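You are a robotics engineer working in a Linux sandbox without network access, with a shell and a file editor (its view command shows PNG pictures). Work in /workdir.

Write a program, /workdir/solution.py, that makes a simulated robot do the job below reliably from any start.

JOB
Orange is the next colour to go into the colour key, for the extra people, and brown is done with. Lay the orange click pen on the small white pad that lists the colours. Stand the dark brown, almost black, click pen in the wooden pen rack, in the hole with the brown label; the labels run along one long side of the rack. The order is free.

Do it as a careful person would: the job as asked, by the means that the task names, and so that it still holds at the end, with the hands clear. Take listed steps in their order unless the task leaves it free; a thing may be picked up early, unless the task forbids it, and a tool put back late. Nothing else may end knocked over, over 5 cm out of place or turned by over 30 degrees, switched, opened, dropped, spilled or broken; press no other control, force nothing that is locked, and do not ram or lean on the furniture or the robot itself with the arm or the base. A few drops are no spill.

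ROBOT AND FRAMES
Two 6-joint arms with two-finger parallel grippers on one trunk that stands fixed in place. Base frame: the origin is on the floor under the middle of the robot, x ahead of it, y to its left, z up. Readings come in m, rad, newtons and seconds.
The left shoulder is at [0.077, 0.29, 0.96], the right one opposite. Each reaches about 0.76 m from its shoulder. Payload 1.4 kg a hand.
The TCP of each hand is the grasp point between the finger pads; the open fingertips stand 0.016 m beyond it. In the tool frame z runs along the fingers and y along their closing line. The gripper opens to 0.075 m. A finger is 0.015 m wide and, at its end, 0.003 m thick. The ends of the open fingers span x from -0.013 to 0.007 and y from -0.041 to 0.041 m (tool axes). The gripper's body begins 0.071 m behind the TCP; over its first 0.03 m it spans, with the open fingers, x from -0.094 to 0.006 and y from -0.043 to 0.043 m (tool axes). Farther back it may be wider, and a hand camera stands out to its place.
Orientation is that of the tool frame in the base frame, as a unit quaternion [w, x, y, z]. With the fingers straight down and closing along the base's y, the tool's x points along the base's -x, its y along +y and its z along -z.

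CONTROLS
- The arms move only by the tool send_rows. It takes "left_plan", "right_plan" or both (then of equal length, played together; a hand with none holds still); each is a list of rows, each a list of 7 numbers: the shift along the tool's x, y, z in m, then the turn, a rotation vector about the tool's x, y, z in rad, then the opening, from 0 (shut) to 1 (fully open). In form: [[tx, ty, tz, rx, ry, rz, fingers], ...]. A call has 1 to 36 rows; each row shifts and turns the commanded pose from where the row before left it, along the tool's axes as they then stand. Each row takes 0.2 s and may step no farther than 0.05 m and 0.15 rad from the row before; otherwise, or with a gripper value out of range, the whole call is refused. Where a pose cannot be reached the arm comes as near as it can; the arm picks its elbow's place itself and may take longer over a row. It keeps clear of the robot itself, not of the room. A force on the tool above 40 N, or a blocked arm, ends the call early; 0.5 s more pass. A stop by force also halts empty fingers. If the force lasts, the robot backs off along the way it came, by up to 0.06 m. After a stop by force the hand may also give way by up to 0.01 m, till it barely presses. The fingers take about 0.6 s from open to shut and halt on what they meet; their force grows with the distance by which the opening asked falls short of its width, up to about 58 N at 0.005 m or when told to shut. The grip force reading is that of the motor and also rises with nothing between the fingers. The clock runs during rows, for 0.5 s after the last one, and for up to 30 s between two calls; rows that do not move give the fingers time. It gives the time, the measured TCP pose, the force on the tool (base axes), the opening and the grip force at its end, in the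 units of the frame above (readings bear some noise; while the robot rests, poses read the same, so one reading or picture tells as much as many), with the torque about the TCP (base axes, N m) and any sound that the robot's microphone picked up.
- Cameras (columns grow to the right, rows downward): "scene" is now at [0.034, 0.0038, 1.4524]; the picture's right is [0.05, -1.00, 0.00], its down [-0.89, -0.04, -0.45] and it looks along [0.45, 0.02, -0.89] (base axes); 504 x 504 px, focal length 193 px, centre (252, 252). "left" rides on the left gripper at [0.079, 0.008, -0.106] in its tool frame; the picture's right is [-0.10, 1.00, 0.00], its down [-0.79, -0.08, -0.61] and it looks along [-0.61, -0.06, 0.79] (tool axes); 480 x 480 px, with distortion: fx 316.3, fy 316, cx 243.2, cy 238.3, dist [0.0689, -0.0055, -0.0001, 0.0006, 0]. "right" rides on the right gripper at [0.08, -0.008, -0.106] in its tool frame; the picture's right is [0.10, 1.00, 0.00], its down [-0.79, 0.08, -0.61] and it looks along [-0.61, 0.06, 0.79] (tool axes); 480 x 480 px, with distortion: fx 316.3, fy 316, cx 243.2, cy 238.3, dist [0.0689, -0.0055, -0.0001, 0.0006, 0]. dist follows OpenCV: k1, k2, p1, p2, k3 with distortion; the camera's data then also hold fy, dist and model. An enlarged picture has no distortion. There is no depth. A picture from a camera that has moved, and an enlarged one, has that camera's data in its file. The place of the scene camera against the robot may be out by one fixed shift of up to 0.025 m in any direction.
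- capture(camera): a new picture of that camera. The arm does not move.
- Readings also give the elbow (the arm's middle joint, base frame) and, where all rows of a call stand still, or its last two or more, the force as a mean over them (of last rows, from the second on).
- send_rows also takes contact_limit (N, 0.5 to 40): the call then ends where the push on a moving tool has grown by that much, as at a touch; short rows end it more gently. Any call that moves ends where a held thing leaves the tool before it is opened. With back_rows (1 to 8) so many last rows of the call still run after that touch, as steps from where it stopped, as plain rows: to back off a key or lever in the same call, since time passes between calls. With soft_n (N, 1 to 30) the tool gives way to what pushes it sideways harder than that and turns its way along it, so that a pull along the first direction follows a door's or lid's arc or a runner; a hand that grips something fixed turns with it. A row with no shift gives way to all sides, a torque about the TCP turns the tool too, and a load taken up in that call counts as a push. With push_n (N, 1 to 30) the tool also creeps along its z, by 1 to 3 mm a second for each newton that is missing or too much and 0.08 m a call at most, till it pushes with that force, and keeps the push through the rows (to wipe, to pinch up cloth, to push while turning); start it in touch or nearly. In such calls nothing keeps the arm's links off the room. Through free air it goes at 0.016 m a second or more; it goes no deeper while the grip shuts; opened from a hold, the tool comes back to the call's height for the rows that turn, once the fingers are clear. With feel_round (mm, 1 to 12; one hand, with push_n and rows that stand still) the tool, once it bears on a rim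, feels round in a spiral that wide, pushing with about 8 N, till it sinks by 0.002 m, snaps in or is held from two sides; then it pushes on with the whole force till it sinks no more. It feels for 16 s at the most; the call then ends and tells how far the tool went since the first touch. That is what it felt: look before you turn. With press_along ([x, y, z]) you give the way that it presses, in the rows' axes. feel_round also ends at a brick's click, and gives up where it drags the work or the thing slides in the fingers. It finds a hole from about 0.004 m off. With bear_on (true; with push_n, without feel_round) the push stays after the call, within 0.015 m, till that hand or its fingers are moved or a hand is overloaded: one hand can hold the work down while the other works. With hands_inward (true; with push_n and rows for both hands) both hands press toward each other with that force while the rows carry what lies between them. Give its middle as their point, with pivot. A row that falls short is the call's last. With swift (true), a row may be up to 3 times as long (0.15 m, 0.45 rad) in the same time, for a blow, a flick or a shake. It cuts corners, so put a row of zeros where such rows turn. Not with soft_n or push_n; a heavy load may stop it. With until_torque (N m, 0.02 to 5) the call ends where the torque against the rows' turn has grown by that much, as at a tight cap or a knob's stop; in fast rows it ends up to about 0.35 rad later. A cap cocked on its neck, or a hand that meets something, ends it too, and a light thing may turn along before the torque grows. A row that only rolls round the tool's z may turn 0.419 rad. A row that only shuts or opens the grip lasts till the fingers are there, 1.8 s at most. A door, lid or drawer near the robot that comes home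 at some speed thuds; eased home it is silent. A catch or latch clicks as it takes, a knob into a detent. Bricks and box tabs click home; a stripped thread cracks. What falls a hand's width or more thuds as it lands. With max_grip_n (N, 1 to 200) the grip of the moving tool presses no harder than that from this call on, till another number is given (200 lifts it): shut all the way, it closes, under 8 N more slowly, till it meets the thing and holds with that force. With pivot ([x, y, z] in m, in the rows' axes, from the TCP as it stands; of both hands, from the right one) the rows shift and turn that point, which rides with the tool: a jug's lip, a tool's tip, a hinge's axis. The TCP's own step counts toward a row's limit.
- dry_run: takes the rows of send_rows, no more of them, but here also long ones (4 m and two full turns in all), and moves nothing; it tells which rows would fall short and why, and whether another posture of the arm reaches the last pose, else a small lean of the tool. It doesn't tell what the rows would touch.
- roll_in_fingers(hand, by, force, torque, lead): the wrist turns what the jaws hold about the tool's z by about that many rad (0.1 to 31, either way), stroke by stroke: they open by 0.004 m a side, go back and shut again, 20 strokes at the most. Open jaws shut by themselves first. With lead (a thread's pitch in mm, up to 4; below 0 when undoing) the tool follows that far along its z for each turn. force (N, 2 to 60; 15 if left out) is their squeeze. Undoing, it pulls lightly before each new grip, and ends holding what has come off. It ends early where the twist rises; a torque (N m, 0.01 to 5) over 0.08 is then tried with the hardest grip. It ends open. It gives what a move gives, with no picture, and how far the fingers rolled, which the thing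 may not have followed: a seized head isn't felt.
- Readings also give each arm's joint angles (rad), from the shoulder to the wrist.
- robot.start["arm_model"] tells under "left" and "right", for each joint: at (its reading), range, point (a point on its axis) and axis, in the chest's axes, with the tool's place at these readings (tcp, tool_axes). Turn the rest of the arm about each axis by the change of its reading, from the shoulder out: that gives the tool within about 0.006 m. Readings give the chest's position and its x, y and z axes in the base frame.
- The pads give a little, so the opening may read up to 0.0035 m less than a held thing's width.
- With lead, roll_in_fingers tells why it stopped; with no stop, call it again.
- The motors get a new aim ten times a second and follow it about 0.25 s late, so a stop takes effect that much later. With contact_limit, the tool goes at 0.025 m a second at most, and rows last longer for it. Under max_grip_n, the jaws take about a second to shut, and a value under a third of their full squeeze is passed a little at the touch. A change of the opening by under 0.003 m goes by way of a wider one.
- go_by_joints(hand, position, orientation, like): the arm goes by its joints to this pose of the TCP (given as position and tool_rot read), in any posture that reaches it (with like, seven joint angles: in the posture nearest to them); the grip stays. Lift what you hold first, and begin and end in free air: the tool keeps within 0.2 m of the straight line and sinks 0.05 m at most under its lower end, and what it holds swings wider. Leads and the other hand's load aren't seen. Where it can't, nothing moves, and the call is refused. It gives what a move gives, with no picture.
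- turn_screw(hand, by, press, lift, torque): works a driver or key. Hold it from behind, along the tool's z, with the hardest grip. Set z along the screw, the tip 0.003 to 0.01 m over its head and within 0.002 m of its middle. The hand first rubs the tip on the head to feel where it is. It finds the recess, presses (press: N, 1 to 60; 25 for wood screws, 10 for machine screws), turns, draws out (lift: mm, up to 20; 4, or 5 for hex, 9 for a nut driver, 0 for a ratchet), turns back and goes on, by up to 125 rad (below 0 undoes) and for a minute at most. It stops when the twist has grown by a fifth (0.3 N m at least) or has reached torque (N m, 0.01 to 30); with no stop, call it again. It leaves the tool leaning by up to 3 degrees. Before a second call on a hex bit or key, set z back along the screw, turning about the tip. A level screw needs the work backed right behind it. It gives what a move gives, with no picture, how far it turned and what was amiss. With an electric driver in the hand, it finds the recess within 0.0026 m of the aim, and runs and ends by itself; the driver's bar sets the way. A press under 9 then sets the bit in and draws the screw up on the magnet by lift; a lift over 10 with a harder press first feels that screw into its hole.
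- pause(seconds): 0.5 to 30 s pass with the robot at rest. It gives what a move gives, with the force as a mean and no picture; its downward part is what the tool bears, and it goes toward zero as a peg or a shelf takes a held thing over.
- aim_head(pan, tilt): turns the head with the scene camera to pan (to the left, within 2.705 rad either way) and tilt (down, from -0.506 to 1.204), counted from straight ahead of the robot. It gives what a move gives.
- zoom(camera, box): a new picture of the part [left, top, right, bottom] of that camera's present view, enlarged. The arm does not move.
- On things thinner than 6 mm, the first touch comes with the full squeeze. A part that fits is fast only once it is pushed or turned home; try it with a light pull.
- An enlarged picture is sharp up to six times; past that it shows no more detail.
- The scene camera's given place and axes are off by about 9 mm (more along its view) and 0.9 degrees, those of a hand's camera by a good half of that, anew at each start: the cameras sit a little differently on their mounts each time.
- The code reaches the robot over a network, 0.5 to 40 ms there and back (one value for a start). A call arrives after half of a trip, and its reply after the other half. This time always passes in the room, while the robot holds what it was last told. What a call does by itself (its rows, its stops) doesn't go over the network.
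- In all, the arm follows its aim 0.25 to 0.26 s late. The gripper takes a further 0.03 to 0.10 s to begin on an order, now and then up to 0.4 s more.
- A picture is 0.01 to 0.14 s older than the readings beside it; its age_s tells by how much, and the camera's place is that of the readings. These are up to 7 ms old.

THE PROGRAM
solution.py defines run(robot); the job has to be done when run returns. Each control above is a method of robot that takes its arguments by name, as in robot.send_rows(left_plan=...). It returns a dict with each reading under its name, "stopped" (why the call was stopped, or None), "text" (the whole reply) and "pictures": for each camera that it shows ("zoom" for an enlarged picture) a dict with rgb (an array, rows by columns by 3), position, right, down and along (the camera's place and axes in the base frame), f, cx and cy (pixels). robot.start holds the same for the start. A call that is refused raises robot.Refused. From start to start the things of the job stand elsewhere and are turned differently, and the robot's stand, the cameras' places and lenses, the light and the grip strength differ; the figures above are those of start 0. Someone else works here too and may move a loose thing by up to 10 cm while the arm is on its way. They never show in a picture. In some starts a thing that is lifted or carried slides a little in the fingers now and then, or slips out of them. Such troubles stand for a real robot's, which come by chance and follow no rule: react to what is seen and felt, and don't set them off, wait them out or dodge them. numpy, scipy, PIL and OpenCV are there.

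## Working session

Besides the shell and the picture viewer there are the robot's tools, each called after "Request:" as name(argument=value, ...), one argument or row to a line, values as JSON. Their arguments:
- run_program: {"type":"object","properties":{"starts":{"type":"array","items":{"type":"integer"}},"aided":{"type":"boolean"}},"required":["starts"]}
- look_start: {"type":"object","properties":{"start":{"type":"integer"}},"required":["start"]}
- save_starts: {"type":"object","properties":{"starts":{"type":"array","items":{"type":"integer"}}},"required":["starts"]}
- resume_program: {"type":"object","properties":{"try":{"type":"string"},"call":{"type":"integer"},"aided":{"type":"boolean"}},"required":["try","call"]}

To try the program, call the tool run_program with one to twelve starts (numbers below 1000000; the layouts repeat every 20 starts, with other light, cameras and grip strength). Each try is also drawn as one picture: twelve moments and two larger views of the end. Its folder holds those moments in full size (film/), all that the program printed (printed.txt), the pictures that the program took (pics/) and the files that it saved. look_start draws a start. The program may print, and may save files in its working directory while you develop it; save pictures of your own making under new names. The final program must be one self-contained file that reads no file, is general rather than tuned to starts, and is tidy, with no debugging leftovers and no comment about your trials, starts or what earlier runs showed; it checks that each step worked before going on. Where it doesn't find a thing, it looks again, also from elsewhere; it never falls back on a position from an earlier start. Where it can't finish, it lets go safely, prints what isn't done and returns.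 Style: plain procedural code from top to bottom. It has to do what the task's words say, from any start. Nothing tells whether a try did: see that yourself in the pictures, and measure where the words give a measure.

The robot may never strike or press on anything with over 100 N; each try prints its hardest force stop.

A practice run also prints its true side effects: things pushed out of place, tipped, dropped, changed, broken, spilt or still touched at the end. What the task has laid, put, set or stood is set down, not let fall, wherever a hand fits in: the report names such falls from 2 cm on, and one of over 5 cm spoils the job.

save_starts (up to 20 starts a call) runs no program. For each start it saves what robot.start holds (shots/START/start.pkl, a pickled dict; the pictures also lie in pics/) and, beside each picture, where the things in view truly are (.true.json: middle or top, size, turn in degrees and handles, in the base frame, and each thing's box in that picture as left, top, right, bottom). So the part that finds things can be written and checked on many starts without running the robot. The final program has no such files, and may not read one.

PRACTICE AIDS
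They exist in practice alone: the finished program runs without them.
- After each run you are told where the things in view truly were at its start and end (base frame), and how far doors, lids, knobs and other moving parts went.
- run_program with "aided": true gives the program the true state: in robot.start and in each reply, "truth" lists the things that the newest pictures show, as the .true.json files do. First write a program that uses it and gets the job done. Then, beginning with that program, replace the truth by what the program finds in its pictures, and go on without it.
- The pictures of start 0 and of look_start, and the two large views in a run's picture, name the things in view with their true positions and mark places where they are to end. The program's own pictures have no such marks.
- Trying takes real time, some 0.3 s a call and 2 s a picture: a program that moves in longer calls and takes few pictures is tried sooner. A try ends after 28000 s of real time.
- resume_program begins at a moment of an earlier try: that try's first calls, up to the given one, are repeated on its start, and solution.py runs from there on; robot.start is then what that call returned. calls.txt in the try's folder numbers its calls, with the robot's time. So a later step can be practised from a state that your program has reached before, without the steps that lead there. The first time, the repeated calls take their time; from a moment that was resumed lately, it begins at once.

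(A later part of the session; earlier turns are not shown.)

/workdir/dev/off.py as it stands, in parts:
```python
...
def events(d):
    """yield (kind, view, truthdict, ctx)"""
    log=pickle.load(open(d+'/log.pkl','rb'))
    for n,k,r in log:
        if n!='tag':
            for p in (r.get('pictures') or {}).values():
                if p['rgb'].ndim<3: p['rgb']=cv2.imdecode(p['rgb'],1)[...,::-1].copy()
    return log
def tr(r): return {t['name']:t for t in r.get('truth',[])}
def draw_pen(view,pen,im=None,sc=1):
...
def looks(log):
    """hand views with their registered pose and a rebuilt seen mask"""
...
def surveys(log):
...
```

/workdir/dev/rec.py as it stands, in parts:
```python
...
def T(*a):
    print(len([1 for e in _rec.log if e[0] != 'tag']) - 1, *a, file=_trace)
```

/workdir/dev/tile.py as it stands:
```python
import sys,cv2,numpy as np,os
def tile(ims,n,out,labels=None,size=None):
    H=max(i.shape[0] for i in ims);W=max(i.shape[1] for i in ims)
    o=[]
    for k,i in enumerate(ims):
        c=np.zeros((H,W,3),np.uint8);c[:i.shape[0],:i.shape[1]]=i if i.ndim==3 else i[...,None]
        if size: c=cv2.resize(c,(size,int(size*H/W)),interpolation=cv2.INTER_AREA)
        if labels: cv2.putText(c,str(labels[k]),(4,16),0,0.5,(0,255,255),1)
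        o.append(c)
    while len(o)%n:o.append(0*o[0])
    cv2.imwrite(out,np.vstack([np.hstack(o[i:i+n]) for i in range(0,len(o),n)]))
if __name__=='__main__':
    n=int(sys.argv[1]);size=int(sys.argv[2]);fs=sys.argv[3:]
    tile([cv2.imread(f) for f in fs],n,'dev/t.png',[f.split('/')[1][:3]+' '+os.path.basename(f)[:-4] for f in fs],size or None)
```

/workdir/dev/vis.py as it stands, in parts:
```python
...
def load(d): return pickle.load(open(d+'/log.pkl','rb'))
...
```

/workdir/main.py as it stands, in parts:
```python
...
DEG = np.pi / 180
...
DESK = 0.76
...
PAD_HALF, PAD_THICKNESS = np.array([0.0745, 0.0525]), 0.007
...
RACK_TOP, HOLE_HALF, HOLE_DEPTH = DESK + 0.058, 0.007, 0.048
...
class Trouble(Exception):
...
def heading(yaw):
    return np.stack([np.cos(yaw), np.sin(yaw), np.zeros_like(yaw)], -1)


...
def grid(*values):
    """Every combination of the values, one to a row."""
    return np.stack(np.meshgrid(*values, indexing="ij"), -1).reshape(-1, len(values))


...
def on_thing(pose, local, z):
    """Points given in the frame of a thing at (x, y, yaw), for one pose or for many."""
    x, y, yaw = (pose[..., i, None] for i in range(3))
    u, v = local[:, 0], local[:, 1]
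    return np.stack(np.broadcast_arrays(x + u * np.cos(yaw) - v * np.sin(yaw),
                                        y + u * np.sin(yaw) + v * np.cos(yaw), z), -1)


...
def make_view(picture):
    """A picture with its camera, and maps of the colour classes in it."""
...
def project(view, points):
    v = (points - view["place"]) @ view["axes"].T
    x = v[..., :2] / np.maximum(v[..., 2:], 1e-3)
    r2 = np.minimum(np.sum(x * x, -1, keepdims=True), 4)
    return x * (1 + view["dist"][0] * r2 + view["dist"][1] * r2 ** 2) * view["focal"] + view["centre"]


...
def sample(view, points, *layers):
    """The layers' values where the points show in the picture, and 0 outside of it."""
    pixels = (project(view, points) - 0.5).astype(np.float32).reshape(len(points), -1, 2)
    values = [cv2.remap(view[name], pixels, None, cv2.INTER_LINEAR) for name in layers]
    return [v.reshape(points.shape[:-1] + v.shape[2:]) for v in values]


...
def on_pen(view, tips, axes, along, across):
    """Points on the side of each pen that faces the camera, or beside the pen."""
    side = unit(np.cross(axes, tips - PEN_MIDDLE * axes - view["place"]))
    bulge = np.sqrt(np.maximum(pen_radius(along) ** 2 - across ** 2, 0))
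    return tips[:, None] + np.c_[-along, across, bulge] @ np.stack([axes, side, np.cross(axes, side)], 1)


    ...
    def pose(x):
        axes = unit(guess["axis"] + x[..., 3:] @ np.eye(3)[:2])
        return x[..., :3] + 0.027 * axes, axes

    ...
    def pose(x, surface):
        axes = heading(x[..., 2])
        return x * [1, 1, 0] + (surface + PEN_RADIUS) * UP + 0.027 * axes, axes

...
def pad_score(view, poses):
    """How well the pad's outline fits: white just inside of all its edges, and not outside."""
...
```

Request:
run_program(
  starts=[0,2,4,5,6,7],
  aided=true,
)

```text
start 0: the program ran to its end; ended at 545 s after 293 calls; force stops 0; side effects: none; picture: runs/011_start0/film.png
truly, at the start (base frame, m): orange click pen middle [0.498, -0.135, 0.765], turned 164.0 degrees; color key pad middle [0.655, -0.121, 0.763], turned 59.0 degrees; brown click pen middle [0.418, -0.001, 0.765], turned -179.0 degrees; brown rack hole top [0.412, 0.21, 0.77], turned -45.0 degrees; pen rack middle [0.403, 0.219, 0.789], turned -45.0 degrees; orange pen clip middle [0.541, -0.148, 0.772], turned to -0.0 degrees (shut 0.0, open 9.0); brown pen clip middle [0.462, 0.0, 0.772], turned to -0.0 degrees (shut 0.0, open 9.0); brown pen button middle [0.482, 0.0, 0.765], slid to -0.0 (shut 0.0, open 0.008); lime green pen button middle [0.574, 0.121, 0.765], slid to -0.0 (shut 0.0, open 0.008); blue pen button middle [0.587, 0.134, 0.765], slid to 0.0035 (shut 0.0, open 0.008); blue pen clip middle [0.595, 0.119, 0.769], turned to -0.0 degrees (shut 0.0, open 9.0); lime green pen clip middle [0.594, 0.116, 0.765], turned to -0.0 degrees (shut 0.0, open 9.0); coaster middle [0.438, 0.382, 0.763], turned -45.0 degrees; lime green click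 pen middle [0.627, 0.085, 0.765], turned -34.0 degrees; blue click pen middle [0.635, 0.097, 0.765], turned -37.0 degrees; notepad middle [0.347, 0.495, 0.763], turned -48.0 degrees
truly, at the end (base frame, m): orange click pen middle [0.498, -0.135, 0.765], turned 164.0 degrees; color key pad middle [0.655, -0.121, 0.763], turned 59.0 degrees; brown click pen middle [0.418, -0.001, 0.765], turned -179.0 degrees; brown rack hole top [0.412, 0.21, 0.77], turned -45.0 degrees; yellow pencil middle [0.264, 0.568, 0.763], turned 48.0 degrees; notepad middle [0.347, 0.495, 0.763], turned -48.0 degrees; eraser middle [0.191, 0.587, 0.766], turned 35.0 degrees; coaster middle [0.438, 0.382, 0.763], turned -45.0 degrees; pen rack middle [0.403, 0.219, 0.789], turned -45.0 degrees; teal click pen middle [0.564, 0.314, 0.765], turned 49.0 degrees; purple click pen middle [0.578, 0.311, 0.765], turned 48.0 degrees; red click pen middle [0.578, 0.29, 0.765], turned 52.0 degrees
truly, parts that move: orange pen clip turns from 0 (shut) to 9 (open) degrees: -0 at the start, -0 to -0 on the way, -0 at the end; brown pen clip turns from 0 (shut) to 9 (open) degrees: -0 at the start, -0 to -0 on the way, -0 at the end; brown pen button slides from 0 (shut) to 8 (open) mm: -0 at the start, -0 to -0 on the way, -0 at the end; lime green pen button slides from 0 (shut) to 8 (open) mm: -0 at the start, -0 to -0 on the way, -0 at the end; blue pen button slides from 0 (shut) to 8 (open) mm: 3.5 at the start, 3.5 to 3.5 on the way, 3.5 at the end; blue pen clip turns from 0 (shut) to 9 (open) degrees: -0 at the start, -0 to -0 on the way, -0 at the end; lime green pen clip turns from 0 (shut) to 9 (open) degrees: -0 at the start, -0 to -0 on the way, -0 at the end; teal pen clip turns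 from 0 (shut) to 9 (open) degrees: -0 at the start, -0 to -0 on the way, -0 at the end
Looking again, as the right fingers do not show clearly.
Looking again, as the right fingers do not show clearly.
Looking again, as the right fingers do not show clearly.
Looking again, as the right fingers do not show clearly.
Looking again, as the right fingers do not show clearly.
Looking again, as the right fingers do not show clearly.
Looking again, as the right fingers do not show clearly.
Looking again, as the right fingers do not show clearly.
Looking again, as the right fingers do not show clearly.
Looking again, as the right fingers do not show clearly.
Looking again, as the right fingers do not show clearly.
Looking again, as the right fingers do not show clearly.
Looking again, as the right fingers do not show clearly.
Looking again, as the right fingers do not show clearly.
Looking again, as the right fingers do not show clearly.
Looking again, as the right fingers do not show clearly.
Not done: the orange pen is not in its place.
Not done: the brown pen is not in its place.

start 2: the program ran to its end; ended at 283 s after 90 calls; force stops 0; side effects: none; picture: runs/011_start2/film.png
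truly, at the start (base frame, m): orange click pen middle [0.413, -0.107, 0.765], turned -155.0 degrees; color key pad middle [0.605, -0.232, 0.763], turned -6.0 degrees; brown click pen middle [0.332, -0.028, 0.765], turned -81.0 degrees; brown rack hole top [0.342, 0.139, 0.77], turned -45.0 degrees; pen rack middle [0.332, 0.148, 0.789], turned -45.0 degrees; brown pen clip middle [0.326, 0.016, 0.772], turned to -0.0 degrees (shut 0.0, open 9.0); brown pen button middle [0.323, 0.035, 0.765], slid to -0.0 (shut 0.0, open 0.008); red pen button middle [0.468, 0.169, 0.765], slid to -0.0 (shut 0.0, open 0.008); teal pen button middle [0.451, 0.195, 0.765], slid to -0.0 (shut 0.0, open 0.008); teal pen clip middle [0.459, 0.214, 0.769], turned to -0.0 degrees (shut 0.0, open 9.0); lime green pen button middle [0.503, 0.05, 0.765], slid to -0.0 (shut 0.0, open 0.008); green pen button middle [0.497, 0.164, 0.765], slid to 0.0035 (shut 0.0, open 0.008); blue pen button middle [0.516, 0.063, 0.765], slid to 0.0035 (shut 0.0, open 0.008); orange pen clip middle [0.454, -0.088, 0.772], turned to -0.0 degrees (shut 0.0, open 9.0); blue pen clip middle [0.525, 0.049, 0.769], turned to -0.0 degrees (shut 0.0, open 9.0); green pen clip middle [0.512, 0.172, 0.769], turned to -0.0 degrees (shut 0.0, open 9.0)
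truly, at the end (base frame, m): orange click pen middle [0.604, -0.231, 0.772], turned -111.0 degrees; color key pad middle [0.604, -0.232, 0.763], turned -6.0 degrees; brown click pen middle [0.332, -0.028, 0.765], turned -81.0 degrees; brown rack hole top [0.342, 0.139, 0.77], turned -45.0 degrees; notepad middle [0.276, 0.424, 0.763], turned -48.0 degrees; yellow pencil middle [0.194, 0.498, 0.763], turned 48.0 degrees; coaster middle [0.368, 0.311, 0.763], turned -45.0 degrees; teal pen clip middle [0.459, 0.214, 0.769], turned to -0.0 degrees (shut 0.0, open 9.0); pen rack middle [0.332, 0.148, 0.789], turned -45.0 degrees; teal click pen middle [0.494, 0.243, 0.765], turned 49.0 degrees; purple click pen middle [0.508, 0.241, 0.765], turned 48.0 degrees; teal pen button middle [0.451, 0.195, 0.765], slid to -0.0 (shut 0.0, open 0.008); purple pen clip middle [0.482, 0.203, 0.769], turned to -0.0 degrees (shut 0.0, open 9.0); purple pen button middle [0.465, 0.193, 0.765], slid to -0.0 (shut 0.0, open 0.008); red click pen middle [0.507, 0.219, 0.765], turned 52.0 degrees; red pen clip middle [0.477, 0.186, 0.771], turned to -0.0 degrees (shut 0.0, open 9.0)
truly, parts that move: brown pen clip turns from 0 (shut) to 9 (open) degrees: -0 at the start, -0 to -0 on the way, -0 at the end; brown pen button slides from 0 (shut) to 8 (open) mm: -0 at the start, -0 to -0 on the way, -0 at the end; red pen button slides from 0 (shut) to 8 (open) mm: -0 at the start, -0 to -0 on the way, -0 at the end; teal pen button slides from 0 (shut) to 8 (open) mm: -0 at the start, -0 to -0 on the way, -0 at the end; teal pen clip turns from 0 (shut) to 9 (open) degrees: -0 at the start, -0 to -0 on the way, -0 at the end; lime green pen button slides from 0 (shut) to 8 (open) mm: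 -0 at the start, -0 to -0 on the way, -0 at the end; green pen button slides from 0 (shut) to 8 (open) mm: 3.5 at the start, 3.5 to 3.5 on the way, 3.5 at the end; blue pen button slides from 0 (shut) to 8 (open) mm: 3.5 at the start, 3.5 to 3.5 on the way, 3.5 at the end
Looking again, as there is no way to take the brown pen to its place.
Looking again, as there is no way to take the brown pen to its place.
Looking again, as there is no way to take the brown pen to its place.
Looking again, as there is no way to take the brown pen to its place.
Looking again, as there is no way to take the brown pen to its place.
Looking again, as there is no way to take the brown pen to its place.
Looking again, as there is no way to take the brown pen to its place.
Looking again, as there is no way to take the brown pen to its place.
Not done: the brown pen is not in its place.

start 4: the program ran to its end; ended at 500 s after 134 calls; force stops 0; side effects: none; picture: runs/011_start4/film.png
truly, at the start (base frame, m): orange click pen middle [0.413, -0.086, 0.765], turned -77.0 degrees; color key pad middle [0.576, -0.203, 0.763], turned -167.0 degrees; brown click pen middle [0.296, -0.037, 0.765], turned 60.0 degrees; brown rack hole top [0.342, 0.139, 0.77], turned -45.0 degrees; pen rack middle [0.332, 0.148, 0.789], turned -45.0 degrees; brown pen clip middle [0.274, -0.076, 0.772], turned to -0.0 degrees (shut 0.0, open 9.0); orange pen clip middle [0.402, -0.043, 0.772], turned to -0.0 degrees (shut 0.0, open 9.0); orange pen button middle [0.398, -0.024, 0.765], slid to -0.0 (shut 0.0, open 0.008); red pen button middle [0.468, 0.169, 0.765], slid to -0.0 (shut 0.0, open 0.008); purple pen button middle [0.465, 0.193, 0.765], slid to -0.0 (shut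 0.0, open 0.008); red pen clip middle [0.477, 0.186, 0.771], turned to -0.0 degrees (shut 0.0, open 9.0); green pen button middle [0.497, 0.164, 0.765], slid to 0.0035 (shut 0.0, open 0.008); lime green pen button middle [0.503, 0.05, 0.765], slid to -0.0 (shut 0.0, open 0.008); blue pen button middle [0.516, 0.063, 0.765], slid to 0.0035 (shut 0.0, open 0.008); green pen clip middle [0.512, 0.172, 0.769], turned to -0.0 degrees (shut 0.0, open 9.0); blue pen clip middle [0.525, 0.049, 0.769], turned to -0.0 degrees (shut 0.0, open 9.0)
truly, at the end (base frame, m): orange click pen middle [0.57, -0.175, 0.772], turned 105.0 degrees; color key pad middle [0.576, -0.203, 0.763], turned -168.0 degrees; brown click pen middle [0.296, -0.037, 0.765], turned 60.0 degrees; brown rack hole top [0.342, 0.139, 0.77], turned -45.0 degrees; notepad middle [0.276, 0.424, 0.763], turned -48.0 degrees; yellow pencil middle [0.194, 0.498, 0.763], turned 48.0 degrees; coaster middle [0.368, 0.311, 0.763], turned -45.0 degrees; teal pen clip middle [0.459, 0.214, 0.769], turned to -0.0 degrees (shut 0.0, open 9.0); teal click pen middle [0.494, 0.243, 0.765], turned 49.0 degrees; pen rack middle [0.332, 0.148, 0.789], turned -45.0 degrees; purple click pen middle [0.508, 0.241, 0.765], turned 48.0 degrees; teal pen button middle [0.451, 0.195, 0.765], slid to -0.0 (shut 0.0, open 0.008); purple pen clip middle [0.482, 0.203, 0.769], turned to -0.0 degrees (shut 0.0, open 9.0); purple pen button middle [0.465, 0.193, 0.765], slid to -0.0 (shut 0.0, open 0.008); red click pen middle [0.507, 0.219, 0.765], turned 52.0 degrees; red pen clip middle [0.477, 0.186, 0.771], turned to -0.0 degrees (shut 0.0, open 9.0)
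truly, parts that move: brown pen clip turns from 0 (shut) to 9 (open) degrees: -0 at the start, -0 to -0 on the way, -0 at the end; orange pen clip turns from 0 (shut) to 9 (open) degrees: -0 at the start, -0 to -0 on the way, -0 at the end; orange pen button slides from 0 (shut) to 8 (open) mm: -0 at the start, -0 to -0 on the way, -0 at the end; red pen button slides from 0 (shut) to 8 (open) mm: -0 at the start, -0 to -0 on the way, -0 at the end; purple pen button slides from 0 (shut) to 8 (open) mm: -0 at the start, -0 to -0 on the way, -0 at the end; red pen clip turns from 0 (shut) to 9 (open) degrees: -0 at the start, -0 to -0 on the way, -0 at the end; green pen button slides from 0 (shut) to 8 (open) mm: 3.5 at the start, 3.5 to 3.5 on the way, 3.5 at the end; lime green pen button slides from 0 (shut) to 8 (open) mm: -0 at the start, -0 to -0 on the way, -0 at the end
Looking again, as the orange pen or its place is not to be seen.
Looking again, as the orange pen or its place is not to be seen.
Looking again, as there is no way to take the brown pen to its place.
Looking again, as there is no way to take the brown pen to its place.
Looking again, as there is no way to take the brown pen to its place.
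Looking again, as the orange pen or its place is not to be seen.
Looking again, as the orange pen or its place is not to be seen.
Looking again, as the orange pen or its place is not to be seen.
Looking again, as there is no way to take the brown pen to its place.
Looking again, as there is no way to take the brown pen to its place.
Looking again, as there is no way to take the brown pen to its place.
Looking again, as the orange pen or its place is not to be seen.
Looking again, as the orange pen or its place is not to be seen.
Looking again, as there is no way to take the brown pen to its place.
Looking again, as there is no way to take the brown pen to its place.
Not done: the orange pen is not in its place.
Not done: the brown pen is not in its place.

start 5: the program ran to its end; ended at 276 s after 89 calls; force stops 0; side effects: none; picture: runs/011_start5/film.png
truly, at the start (base frame, m): orange click pen middle [0.447, 0.04, 0.765], turned 85.0 degrees; color key pad middle [0.541, -0.118, 0.763], turned -133.0 degrees; brown click pen middle [0.285, 0.085, 0.765], turned 174.0 degrees; brown rack hole top [0.342, 0.21, 0.77], turned -45.0 degrees; pen rack middle [0.332, 0.219, 0.789], turned -45.0 degrees; brown pen clip middle [0.33, 0.08, 0.772], turned to -0.0 degrees (shut 0.0, open 9.0); orange pen button middle [0.442, -0.024, 0.765], slid to -0.0 (shut 0.0, open 0.008); orange pen clip middle [0.444, -0.005, 0.772], turned to -0.0 degrees (shut 0.0, open 9.0); brown pen button middle [0.349, 0.078, 0.765], slid to -0.0 (shut 0.0, open 0.008); red pen button middle [0.468, 0.24, 0.765], slid to -0.0 (shut 0.0, open 0.008); lime green pen button middle [0.503, 0.121, 0.765], slid to -0.0 (shut 0.0, open 0.008); green pen button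 middle [0.497, 0.235, 0.765], slid to 0.0035 (shut 0.0, open 0.008); blue pen button middle [0.516, 0.134, 0.765], slid to 0.0035 (shut 0.0, open 0.008); blue pen clip middle [0.525, 0.119, 0.769], turned to -0.0 degrees (shut 0.0, open 9.0); green pen clip middle [0.512, 0.242, 0.769], turned to -0.0 degrees (shut 0.0, open 9.0); lime green pen clip middle [0.524, 0.116, 0.765], turned to -0.0 degrees (shut 0.0, open 9.0)
truly, at the end (base frame, m): orange click pen middle [0.542, -0.119, 0.772], turned -29.0 degrees; color key pad middle [0.541, -0.118, 0.763], turned -133.0 degrees; brown click pen middle [0.285, 0.085, 0.765], turned 174.0 degrees; brown rack hole top [0.342, 0.21, 0.77], turned -45.0 degrees; notepad middle [0.276, 0.495, 0.763], turned -48.0 degrees; coaster middle [0.368, 0.382, 0.763], turned -45.0 degrees; yellow pencil middle [0.194, 0.568, 0.763], turned 48.0 degrees; pen rack middle [0.332, 0.219, 0.789], turned -45.0 degrees; teal pen clip middle [0.459, 0.285, 0.769], turned to -0.0 degrees (shut 0.0, open 9.0); teal click pen middle [0.494, 0.314, 0.765], turned 49.0 degrees; teal pen button middle [0.451, 0.266, 0.765], slid to -0.0 (shut 0.0, open 0.008); purple pen button middle [0.465, 0.264, 0.765], slid to -0.0 (shut 0.0, open 0.008); purple click pen middle [0.508, 0.311, 0.765], turned 48.0 degrees; red pen clip middle [0.477, 0.257, 0.771], turned to -0.0 degrees (shut 0.0, open 9.0); red click pen middle [0.507, 0.29, 0.765], turned 52.0 degrees; red pen button middle [0.468, 0.24, 0.765], slid to -0.0 (shut 0.0, open 0.008)
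truly, parts that move: brown pen clip turns from 0 (shut) to 9 (open) degrees: -0 at the start, -0 to -0 on the way, -0 at the end; orange pen button slides from 0 (shut) to 8 (open) mm: -0 at the start, -0 to -0 on the way, -0 at the end; orange pen clip turns from 0 (shut) to 9 (open) degrees: -0 at the start, -0 to -0 on the way, -0 at the end; brown pen button slides from 0 (shut) to 8 (open) mm: -0 at the start, -0 to -0 on the way, -0 at the end; red pen button slides from 0 (shut) to 8 (open) mm: -0 at the start, -0 to -0 on the way, -0 at the end; lime green pen button slides from 0 (shut) to 8 (open) mm: -0 at the start, -0 to -0 on the way, -0 at the end; green pen button slides from 0 (shut) to 8 (open) mm: 3.5 at the start, 3.5 to 3.5 on the way, 3.5 at the end; blue pen button slides from 0 (shut) to 8 (open) mm: 3.5 at the start, 3.5 to 3.5 on the way, 3.5 at the end
Looking again, as there is no way to take the brown pen to its place.
Looking again, as there is no way to take the brown pen to its place.
Looking again, as there is no way to take the brown pen to its place.
Looking again, as there is no way to take the brown pen to its place.
Looking again, as there is no way to take the brown pen to its place.
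Looking again, as there is no way to take the brown pen to its place.
Looking again, as there is no way to take the brown pen to its place.
Looking again, as there is no way to take the brown pen to its place.
Not done: the brown pen is not in its place.

start 6: the program ran to its end; ended at 658 s after 167 calls; force stops 0; side effects: none; picture: runs/011_start6/film.png
truly, at the start (base frame, m): orange click pen middle [0.396, -0.115, 0.765], turned 104.0 degrees; color key pad middle [0.65, -0.22, 0.763], turned 50.0 degrees; brown click pen middle [0.476, -0.007, 0.765], turned 37.0 degrees; brown rack hole top [0.377, 0.175, 0.77], turned -45.0 degrees; pen rack middle [0.368, 0.184, 0.789], turned -45.0 degrees; orange pen clip middle [0.406, -0.159, 0.772], turned to -0.0 degrees (shut 0.0, open 9.0); orange pen button middle [0.411, -0.177, 0.765], slid to -0.0 (shut 0.0, open 0.008); brown pen button middle [0.425, -0.046, 0.765], slid to -0.0 (shut 0.0, open 0.008); brown pen clip middle [0.44, -0.034, 0.772], turned to -0.0 degrees (shut 0.0, open 9.0); teal pen button middle [0.487, 0.231, 0.765], slid to -0.0 (shut 0.0, open 0.008); red pen button middle [0.503, 0.204, 0.765], slid to -0.0 (shut 0.0, open 0.008); purple pen button middle [0.5, 0.229, 0.765], slid to -0.0 (shut 0.0, open 0.008); red pen clip middle [0.512, 0.222, 0.771], turned to -0.0 degrees (shut 0.0, open 9.0); coaster middle [0.403, 0.346, 0.763], turned -45.0 degrees; lime green pen button middle [0.539, 0.085, 0.765], slid to -0.0 (shut 0.0, open 0.008); purple pen clip middle [0.518, 0.239, 0.769], turned to -0.0 degrees (shut 0.0, open 9.0)
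truly, at the end (base frame, m): orange click pen middle [0.396, -0.115, 0.765], turned 104.0 degrees; color key pad middle [0.65, -0.22, 0.763], turned 50.0 degrees; brown click pen middle [0.476, -0.007, 0.765], turned 37.0 degrees; brown rack hole top [0.377, 0.175, 0.77], turned -45.0 degrees; notepad middle [0.311, 0.46, 0.763], turned -48.0 degrees; yellow pencil middle [0.229, 0.533, 0.763], turned 48.0 degrees; coaster middle [0.403, 0.346, 0.763], turned -45.0 degrees; pen rack middle [0.368, 0.184, 0.789], turned -45.0 degrees; teal pen clip middle [0.495, 0.249, 0.769], turned to -0.0 degrees (shut 0.0, open 9.0); teal click pen middle [0.529, 0.279, 0.765], turned 49.0 degrees; teal pen button middle [0.487, 0.231, 0.765], slid to -0.0 (shut 0.0, open 0.008); purple pen button middle [0.5, 0.229, 0.765], slid to -0.0 (shut 0.0, open 0.008); purple click pen middle [0.543, 0.276, 0.765], turned 48.0 degrees; purple pen clip middle [0.518, 0.239, 0.769], turned to -0.0 degrees (shut 0.0, open 9.0); red pen clip middle [0.512, 0.222, 0.771], turned to -0.0 degrees (shut 0.0, open 9.0); orange pen button middle [0.411, -0.177, 0.765], slid to -0.0 (shut 0.0, open 0.008)
truly, parts that move: orange pen clip turns from 0 (shut) to 9 (open) degrees: -0 at the start, -0 to -0 on the way, -0 at the end; orange pen button slides from 0 (shut) to 8 (open) mm: -0 at the start, -0 to -0 on the way, -0 at the end; brown pen button slides from 0 (shut) to 8 (open) mm: -0 at the start, -0 to -0 on the way, -0 at the end; brown pen clip turns from 0 (shut) to 9 (open) degrees: -0 at the start, -0 to -0 on the way, -0 at the end; teal pen button slides from 0 (shut) to 8 (open) mm: -0 at the start, -0 to -0 on the way, -0 at the end; red pen button slides from 0 (shut) to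 8 (open) mm: -0 at the start, -0 to -0 on the way, -0 at the end; purple pen button slides from 0 (shut) to 8 (open) mm: -0 at the start, -0 to -0 on the way, -0 at the end; red pen clip turns from 0 (shut) to 9 (open) degrees: -0 at the start, -0 to -0 on the way, -0 at the end
Looking again, as the orange pen is not where it was.
Looking again, as the orange pen is not where it was.
Looking again, as the orange pen is not where it was.
Looking again, as there is no way to take the brown pen to its place.
Looking again, as there is no way to take the brown pen to its place.
Looking again, as there is no way to take the brown pen to its place.
Looking again, as the orange pen is not where it was.
Looking again, as the orange pen is not where it was.
Looking again, as the orange pen is not where it was.
Looking again, as there is no way to take the brown pen to its place.
Looking again, as there is no way to take the brown pen to its place.
Looking again, as there is no way to take the brown pen to its place.
Looking again, as the orange pen is not where it was.
Looking again, as the orange pen is not where it was.
Looking again, as there is no way to take the brown pen to its place.
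Looking again, as there is no way to take the brown pen to its place.
Not done: the orange pen is not in its place.
Not done: the brown pen is not in its place.

start 7: the program ran to its end; ended at 476 s after 132 calls; force stops 0; side effects: none; picture: runs/011_start7/film.png
truly, at the start (base frame, m): orange click pen middle [0.417, 0.031, 0.765], turned 70.0 degrees; color key pad middle [0.563, -0.081, 0.763], turned 157.0 degrees; brown click pen middle [0.34, 0.054, 0.765], turned -131.0 degrees; brown rack hole top [0.377, 0.246, 0.77], turned -45.0 degrees; pen rack middle [0.368, 0.255, 0.789], turned -45.0 degrees; brown pen clip middle [0.369, 0.088, 0.772], turned to -0.0 degrees (shut 0.0, open 9.0); brown pen button middle [0.382, 0.102, 0.765], slid to -0.0 (shut 0.0, open 0.008); orange pen button middle [0.395, -0.029, 0.765], slid to -0.0 (shut 0.0, open 0.008); orange pen clip middle [0.402, -0.011, 0.772], turned to -0.0 degrees (shut 0.0, open 9.0); red pen button middle [0.503, 0.275, 0.765], slid to -0.0 (shut 0.0, open 0.008); teal pen clip middle [0.495, 0.32, 0.769], turned to -0.0 degrees (shut 0.0, open 9.0); lime green pen button middle [0.539, 0.156, 0.765], slid to -0.0 (shut 0.0, open 0.008); green pen button middle [0.532, 0.27, 0.765], slid to 0.0035 (shut 0.0, open 0.008); blue pen button middle [0.551, 0.169, 0.765], slid to 0.0035 (shut 0.0, open 0.008); green pen clip middle [0.547, 0.278, 0.769], turned to -0.0 degrees (shut 0.0, open 9.0); blue pen clip middle [0.56, 0.155, 0.769], turned to -0.0 degrees (shut 0.0, open 9.0)
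truly, at the end (base frame, m): orange click pen middle [0.561, -0.082, 0.772], turned 67.0 degrees; color key pad middle [0.562, -0.081, 0.763], turned 157.0 degrees; brown click pen middle [0.34, 0.054, 0.765], turned -131.0 degrees; brown rack hole top [0.377, 0.246, 0.77], turned -45.0 degrees; notepad middle [0.311, 0.531, 0.763], turned -48.0 degrees; coaster middle [0.403, 0.417, 0.763], turned -45.0 degrees; yellow pencil middle [0.229, 0.604, 0.763], turned 48.0 degrees; pen rack middle [0.368, 0.255, 0.789], turned -45.0 degrees; teal click pen middle [0.529, 0.349, 0.765], turned 49.0 degrees; purple click pen middle [0.543, 0.347, 0.765], turned 48.0 degrees; red click pen middle [0.542, 0.326, 0.765], turned 52.0 degrees; green click pen middle [0.572, 0.316, 0.765], turned 49.0 degrees
truly, parts that move: brown pen clip turns from 0 (shut) to 9 (open) degrees: -0 at the start, -0 to -0 on the way, -0 at the end; brown pen button slides from 0 (shut) to 8 (open) mm: -0 at the start, -0 to -0 on the way, -0 at the end; orange pen button slides from 0 (shut) to 8 (open) mm: -0 at the start, -0 to -0 on the way, -0 at the end; orange pen clip turns from 0 (shut) to 9 (open) degrees: -0 at the start, -0 to -0 on the way, -0 at the end; red pen button slides from 0 (shut) to 8 (open) mm: -0 at the start, -0 to -0 on the way, -0 at the end; teal pen clip turns from 0 (shut) to 9 (open) degrees: -0 at the start, -0 to -0 on the way, -0 at the end; lime green pen button slides from 0 (shut) to 8 (open) mm: -0 at the start, -0 to -0 on the way, -0 at the end; green pen button slides from 0 (shut) to 8 (open) mm: 3.5 at the start, 3.5 to 3.5 on the way, 3.5 at the end
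Looking again, as the orange pen or its place is not to be seen.
Looking again, as the orange pen or its place is not to be seen.
Looking again, as there is no way to take the brown pen to its place.
Looking again, as there is no way to take the brown pen to its place.
Looking again, as there is no way to take the brown pen to its place.
Looking again, as the orange pen or its place is not to be seen.
Looking again, as the orange pen or its place is not to be seen.
Looking again, as the orange pen or its place is not to be seen.
Looking again, as there is no way to take the brown pen to its place.
Looking again, as there is no way to take the brown pen to its place.
Looking again, as there is no way to take the brown pen to its place.
Looking again, as the orange pen or its place is not to be seen.
Looking again, as the orange pen or its place is not to be seen.
Looking again, as there is no way to take the brown pen to its place.
Looking again, as there is no way to take the brown pen to its place.
Not done: the orange pen is not in its place.
Not done: the brown pen is not in its place.
```

```bash
cd /workdir; for s in 0 2 4 5 6 7; do echo "== $s"; awk 'NR<=8' runs/011_start$s/trace.txt | cut -c1-130 | grep -v "survey\|TROUB"; done; echo; sed -n '9,34p' runs/011_start4/trace.txt | cut -c1-140;  sed -n '9,12p' runs/011_start6/trace.txt | cut -c1-140; sed -n '22,30p' runs/011_start7/trace.txt | cut -c1-140
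cat > dev/t2.py <<'E'
from off import *
ims=[]
log=events('runs/011_start0');k=0
for n,kw,r in log:
    if n=='capture' and kw['camera']=='right' and k<2: ims.append(r['pictures']['right']['rgb'][...,::-1]);k+=1
log=events('runs/011_start6');i,v,T=next(looks(log));ims+=[draw_pen(v,None),(v['orange']*255).astype(np.uint8)]
for s in(4,7):
    log=events(f'runs/011_start{s}');i,v,T,k=list(surveys(log))[1]
    c=project(v,np.r_[list(surveys(log))[0][3][5][:2],DESK]).astype(int);sl=np.s_[c[1]-120:c[1]+120,c[0]-120:c[0]+120]
    ims+=[cv2.resize(x[sl],None,fx=2,fy=2) for x in(draw_pen(v,None),np.dstack([v['dark'],v['orange'],v['gaudy']]).__mul__(255).astype(np.uint8))]
tile(ims,4,'dev/t.png',size=380)
E
python3 dev/t2.py
```

```text
== 0
13 find_pad [ 667.9 -110.6] 148.4 0.88
13 find_pen orange [ 512.1 -124.8  765. ] 163.8 0.67
13 find_pen brown [435.2   9.4 765. ] -178.8 0.79
13 standing_score 0.24
30 find_pad [ 667.9 -110.6] 148.4 0.88
30 find_pen orange [ 512.1 -124.8  765. ] 163.7 0.66
== 2
13 find_pad [ 610.1 -238.1] 83.6 0.92
13 find_pen orange [ 418.6 -107.8  765. ] -156.2 0.63
13 find_pen brown [337.8 -26.  765. ] -83.3 0.72
13 standing_score 0.27
16 calibrate_eye right [  1.1  -5.  129.4]
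19 calibrate_eye left [ -5.7  -2.1 140.8]
19 plan_move orange right f+1 lean-20 s55 deep0.0 roll0 
== 4
13 find_pad [ 562.5 -186.5] 102.5 0.99
13 find_pen orange [400.1 -69.1 765. ] -76.9 0.65
13 find_pen brown [283.5 -22.8 765. ] 61.0 0.78
13 standing_score 0.29
16 calibrate_eye right [ -1.5  -1.  118.4]
19 calibrate_eye left [  2.1  -6.4 128.4]
19 plan_move orange right f+1 lean0 s70 deep0.0 roll0 
== 5
13 find_pad [ 534.1 -129. ] 137.4 0.99
13 find_pen orange [442.3  27.9 765. ] 85.9 0.57
13 find_pen brown [282.6  75.6 765. ] 173.7 0.79
13 standing_score 0.29
16 calibrate_eye right [  2.7  -1.2 132. ]
19 calibrate_eye left [ -1.8  -6.1 144. ]
19 plan_move orange right f-1 lean-15 s80 deep-0.0 roll0 
== 6
13 find_pad [ 652.4 -224.1] 139.9 1.0
13 find_pen orange [ 398.9 -117.5  765. ] 103.5 0.72
13 find_pen brown [479.2  -9.7 765. ] 37.1 0.78
13 standing_score 0.27
16 calibrate_eye right [ -0.3  -3.1 135.4]
19 calibrate_eye left [ -0.3  -3.5 133.9]
19 plan_move orange right f-1 lean-30 s80 deep0.0 roll0 
== 7
13 find_pad [565.  -95.6] 66.6 1.0
13 find_pen orange [420.7  15.3 765. ] 69.8 0.47
13 find_pen brown [343.7  40.6 765. ] -132.2 0.78
13 standing_score 0.27
16 calibrate_eye right [  4.3  -2.9 128.9]
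19 calibrate_eye left [ -0.5   0.8 132.4]
19 plan_move orange right f-1 lean-15 s80 deep-0.0 roll0 

21 look right sure=True shift[-10.7  10.3  -2.2] twist[-3.3 -0.6  1. ] at[387.9 -59.3 857.7]
21 find_pen orange [400.  -69.8 765. ] -76.6 0.73
24 settle miss[-0.2 -0.1 -0.8] [0.  0.  0.1]
25 look right sure=True shift[-10.9  10.3  -2.4] twist[-3.3 -0.5  1. ] at[399.3 -68.4 789.5]
25 find_pen orange [399.8 -70.2 765. ] -76.2 0.58
26 glide miss[-0.7 -0.9 -0.1] F[-0.8, 0.5, 0.5]
26 touch_down miss[-0.7 -0.9 -1.6] F[-0.8, 0.5, 0.5]
27 set_grip 0 w0.0092 f32.1 at[399.2 -69.6 774.3]
28 take_pen f+1 lean-0 s69 deep-2.2
30 look right sure=True shift[-14.4  17.7  -6. ] twist[-1.8  2.7  0.9] at[ 555.5 -177.5  814.9]
30 find_pad [ 557.5 -162. ] 102.0 0.92
32 look right sure=True shift[-13.7  14.5  -7.2] twist[-1.8  2.8  0.5] at[ 555.1 -165.6  812.7]
32 find_pad [ 556.9 -160.4] 102.4 0.88
34 look right sure=True shift[-13.7  14.4  -5.7] twist[-1.8  2.7  0.4] at[ 556.3 -162.6  800.4]
35 glide miss[-1.1  0.3  0.3] F[-1.6, 0.2, 2.1]
35 touch_down miss[-1.1  0.3  2.2] F[-1.6, 0.2, 2.1]
36 set_grip 0.022 w0.0219 f0.0 at[ 554.6 -161.1  782.7]
44 find_pad [ 562.4 -186.6] 102.5 0.97
44 find_pen orange None 
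44 find_pen brown [283.6 -22.8 765. ] 61.0 0.79
44 standing_score 0.29
44 survey rack [320.6 164.4] 134.8 hole [0.3298 0.1552 0.818 ]
44 TROUBLE the orange pen or its place is not to be seen
50 find_pad [ 562.4 -186.6] 102.5 0.97
50 find_pen orange None 
50 find_pen brown [283.5 -22.8 765. ] 61.0 0.78
21 look right sure=True shift[ 6.9  1.8 -0.2] twist[-0.5 -3.1  4. ] at[ 411.2 -133.5  859.3]
21 find_pen orange [ 398.6 -117.7  765. ] 103.2 0.55
24 settle miss[-0.4 -0.3 -0.8] [-0.2  0.2  0.1]
25 look right sure=True shift[ 6.1  2.7 -1.1] twist[-0.2 -3.2  4.2] at[ 401.1 -133.1  787.5]
33 touch_down miss[-1.7 -1.3  1.5] F[3.1, 1.2, 2.5]
34 set_grip 0.022 w0.0217 f0.0 at[ 559.5 -110.2  785.1]
42 find_pad [564.1 -95.5] 66.8 0.97
42 find_pen orange None 
42 find_pen brown [343.7  40.1 765. ] -131.9 0.79
42 standing_score 0.26
42 survey rack [372.2 240.5] 134.6 hole [0.3813 0.2312 0.818 ]
42 TROUBLE the orange pen or its place is not to be seen
48 find_pad [564.1 -95.5] 66.8 0.97
```

View /workdir/dev/t.png

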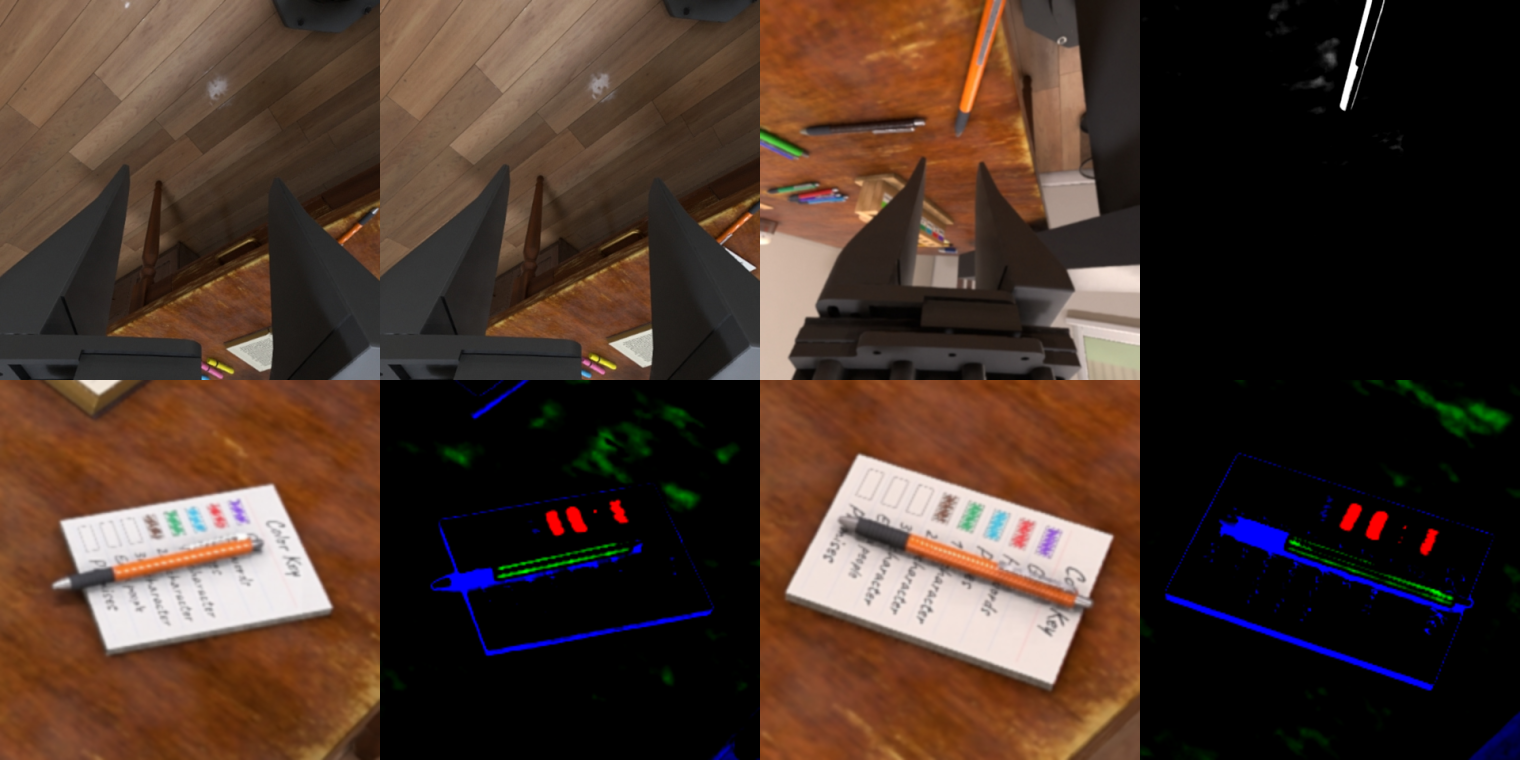

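```bash
cd /workdir
cat > dev/t2.py <<'E'
from off import *
ims=[]
def sh(v): 
    im=draw_pen(v,None);im[v['seen']<0.5]//=2;return im
log=events('runs/011_start6');i,v,T=list(looks(log))[1];k=next(surveys(log))[3]
ims+=[draw_pen(v,k[6]['orange'],sh(v)),np.dstack([v['dark'],v['orange'],v['gaudy']]).__mul__(255).astype(np.uint8)]
log=events('runs/011_start4');i,v,T=list(looks(log))[2];k=next(surveys(log))[3];im=sh(v)
for pose,col in((k[5],(0,255,0)),(np.array([0.5575,-0.162,102*DEG]),(0,0,255))):
    cv2.polylines(im,[project(v,on_thing(pose,np.array([[1,1],[1,-1],[-1,-1],[-1,1]])*PAD_HALF,0.767)).astype(np.int32)],True,col);print(pad_score(v,pose[None]))
ims+=[im,(v['white']*255).astype(np.uint8)]
tile(ims,4,'dev/t.png',size=380)
E
python3 dev/t2.py
```

```text
[0.8739]
[0.9141]
```

View /workdir/dev/t.png

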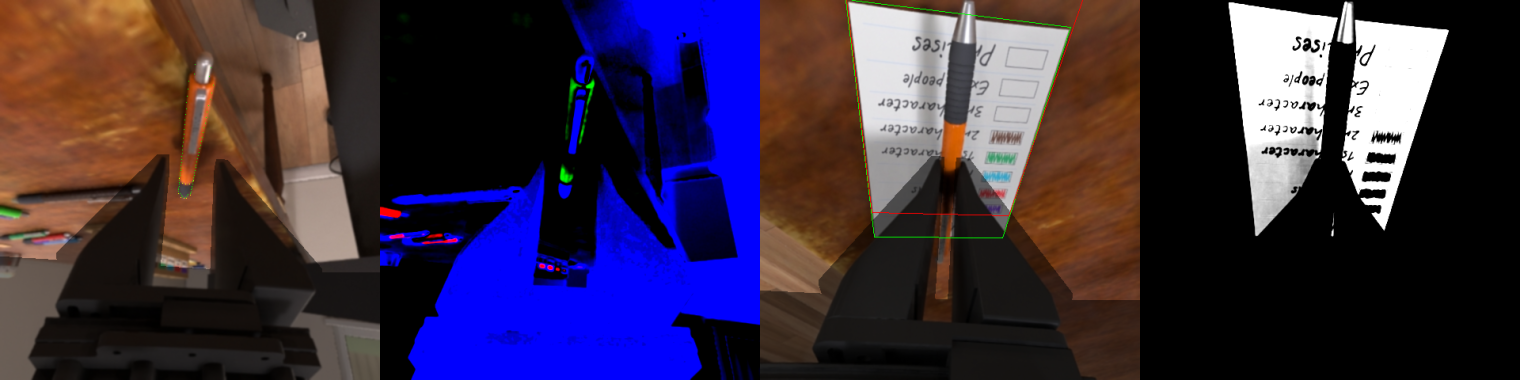

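```bash
cd /workdir; cat > dev/cases.py <<'E'
"""collect (raw picture, pose, seen, truth-in-map) cases from logs into dev/cases/*.pkl"""
from off import *
import glob,os
os.makedirs('dev/cases',exist_ok=True)
def tpen(t,off):
    a=heading(np.array(t['yaw']*DEG));return {'tip':np.array(t['centre'])+0.067*a+off,'axis':a}
def collect(d):
    log=pickle.load(open(d+'/log.pkl','rb'));out=[];T={};z=[];i=-1;off=None;seen_keys=set()
    for n,k,r in log:
        if n!='tag': i+=1;T.update(tr(r));fresh=tr(r)
        if n=='capture': last=r
        if n=='zoom' and k['camera']=='scene' and k['box'][2]-k['box'][0]==126: z.append(r)
        if n!='tag' or k[0] not in('survey','look') or 'brown rack hole' not in T: continue
        if k[0]=='survey':
            if k[4] is not None and k[5] is not None and off is None:
                h=np.array(T['brown rack hole']['top']);p=np.array(T['color key pad']['centre'])
                a,b=complex(*h[:2]),complex(*p[:2]);A,B=complex(*k[4][:2]),complex(*k[5][:2]);m=(B-A)/(b-a)
                off=lambda c,a=a,A=A,m=m:np.array([(A+(complex(*c[:2])-a)*m).real,(A+(complex(*c[:2])-a)*m).imag,c[2]])
            pics=[r['pictures']['zoom'] for r in z[-6:]];c=dict(kind='survey',pics=pics,axes=k[1],place=k[2])
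        else: c=dict(kind='look',pics=[last['pictures'][k[1]]],axes=k[2],place=k[3],sure=k[4],seen=np.packbits(k[5]) if len(k)>5 else None)
        if off is None: continue
        c['pens']={}
        for col in('orange','brown'):
            t=T[col+' click pen'];c['pens'][col]=dict(tpen(t,off(np.array(t['centre']))-np.array(t['centre'])),z=t['centre'][2],tilt=t.get('tilt'))
        t=T['color key pad'];c['pad']=np.r_[off(np.array(t['centre']))[:2],(t['yaw']+90)*DEG];c['hole']=off(np.r_[T['brown rack hole']['top'][:2],RACK_TOP]);c['name']=f"{d.split('/')[1]}:{i}"
        key=(c['kind'],tuple(np.round(c['place'],2)),str([(np.round(p['tip'],3)) for p in c['pens'].values()]))
        if key not in seen_keys: out.append(c);seen_keys.add(key)
    pickle.dump(out,open('dev/cases/'+d.split('/')[1]+'.pkl','wb'))
def view_of(c):
    dec=lambda p:p['rgb'] if p['rgb'].ndim==3 else cv2.imdecode(p['rgb'],1)[...,::-1]
    t=c['pics'];rgb=dec(t[0]) if len(t)==1 else np.vstack([np.hstack([dec(x) for x in t[j:j+3]]) for j in(0,3)])
    v=dict(make_view(dict(t[0],rgb=rgb)),axes=c['axes'],place=c['place'].copy())
    if c.get('seen') is not None: v['seen']=np.unpackbits(c['seen']).reshape(480,480).astype(np.float32)
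    return v
def all_cases(pat='*'):
    for f in sorted(glob.glob(f'dev/cases/{pat}.pkl')): yield from pickle.load(open(f,'rb'))
if __name__=='__main__':
    for d in sorted(glob.glob('runs/*')):
        if int(d[5:8])>=9 and os.path.exists(d+'/log.pkl') and not os.path.exists('dev/cases/'+d.split('/')[1]+'.pkl'): collect(d)
E
python3 dev/cases.py; cat > dev/t2.py <<'E'
from cases import *
for c in all_cases():
    v=view_of(c);p=c['pens']['orange']
    if p['z']>0.773: continue
    f=lambda ac:sample(v,on_pen(v,p['tip'][None],p['axis'][None],*grid(np.linspace(0.045,0.088,12),ac).T),'rgb','seen')
    (a,sa),(b,sb)=f([-0.003,0,0.003]),f([-0.009,0.009])
    if sa.mean()<0.5: continue
    w=np.median(v['rgb'][v['wood']>0],0)
    print(c['name'],c['kind'],'pen',np.median(a[sa>0.9],0).round(),'beside',np.median(b[sb>0.9],0).round(),'wood',w.round())
E
python3 dev/t2.py
```

```text
009_start3:13 survey pen [231. 117.  33.] beside [107.  58.  25.] wood [113.  60.  30.]
009_start3:21 look pen [233. 114.  21.] beside [89. 46. 15.] wood [109.  59.  26.]
009_start3:25 look pen [151.  67.  21.] beside [68. 32.  9.] wood [110.  59.  28.]
009_start3:44 survey pen [244. 127.  40.] beside [189. 185. 185.] wood [113.  61.  30.]
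009_start3:55 look pen [166. 108.  90.] beside [193. 191. 189.] wood [102.  57.  27.]
009_start3:58 look pen [173. 115.  94.] beside [203. 201. 199.] wood [105.  59.  28.]
011_start0:13 survey pen [206.  99.  18.] beside [79. 42. 18.] wood [87. 47. 23.]
011_start2:13 survey pen [225. 110.  44.] beside [97. 53. 26.] wood [107.  57.  30.]
011_start2:21 look pen [210. 103.  23.] beside [100.  54.  24.] wood [115.  63.  30.]
011_start2:25 look pen [120.  59.  32.] beside [68. 35. 13.] wood [101.  56.  25.]
011_start2:42 survey pen [239. 124.  43.] beside [198. 198. 205.] wood [110.  59.  31.]
011_start4:13 survey pen [242. 117.  31.] beside [97. 52. 28.] wood [106.  56.  28.]
011_start4:21 look pen [227. 107.  19.] beside [104.  56.  26.] wood [110.  60.  26.]
011_start4:25 look pen [161.  82.  12.] beside [68. 35. 14.] wood [98. 52. 22.]
011_start4:44 survey pen [239. 125.  50.] beside [183. 179. 182.] wood [110.  59.  29.]
011_start5:13 survey pen [221. 110.  50.] beside [104.  59.  30.] wood [104.  57.  28.]
011_start5:21 look pen [251. 123.  23.] beside [112.  64.  32.] wood [120.  68.  31.]
011_start5:24 look pen [170.  79.  22.] beside [74. 39. 17.] wood [127.  70.  32.]
011_start5:41 survey pen [241. 116.  32.] beside [183. 184. 188.] wood [104.  57.  28.]
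011_start6:13 survey pen [243. 117.  28.] beside [108.  57.  22.] wood [111.  58.  28.]
011_start6:21 look pen [253. 146.  45.] beside [137.  69.  30.] wood [142.  74.  36.]
011_start6:25 look pen [153.  75.  33.] beside [95. 47. 22.] wood [137.  74.  38.]
011_start6:34 look pen [253. 154.  51.] beside [146.  74.  32.] wood [148.  78.  39.]
011_start6:37 look pen [159.  76.  35.] beside [86. 42. 19.] wood [143.  77.  39.]
011_start6:77 look pen [253. 143.  45.] beside [136.  68.  28.] wood [138.  73.  36.]
011_start6:89 look pen [253. 151.  51.] beside [144.  73.  31.] wood [145.  77.  38.]
011_start6:145 look pen [253. 155.  47.] beside [149.  75.  32.] wood [150.  79.  40.]
011_start7:13 survey pen [240. 114.  46.] beside [111.  57.  25.] wood [115.  60.  30.]
011_start7:21 look pen [218. 104.  21.] beside [87. 47. 19.] wood [104.  57.  27.]
011_start7:25 look pen [120.  56.  23.] beside [51. 24.  7.] wood [96. 53. 24.]
011_start7:42 survey pen [239. 129.  74.] beside [198. 185. 183.] wood [116.  60.  30.]
```

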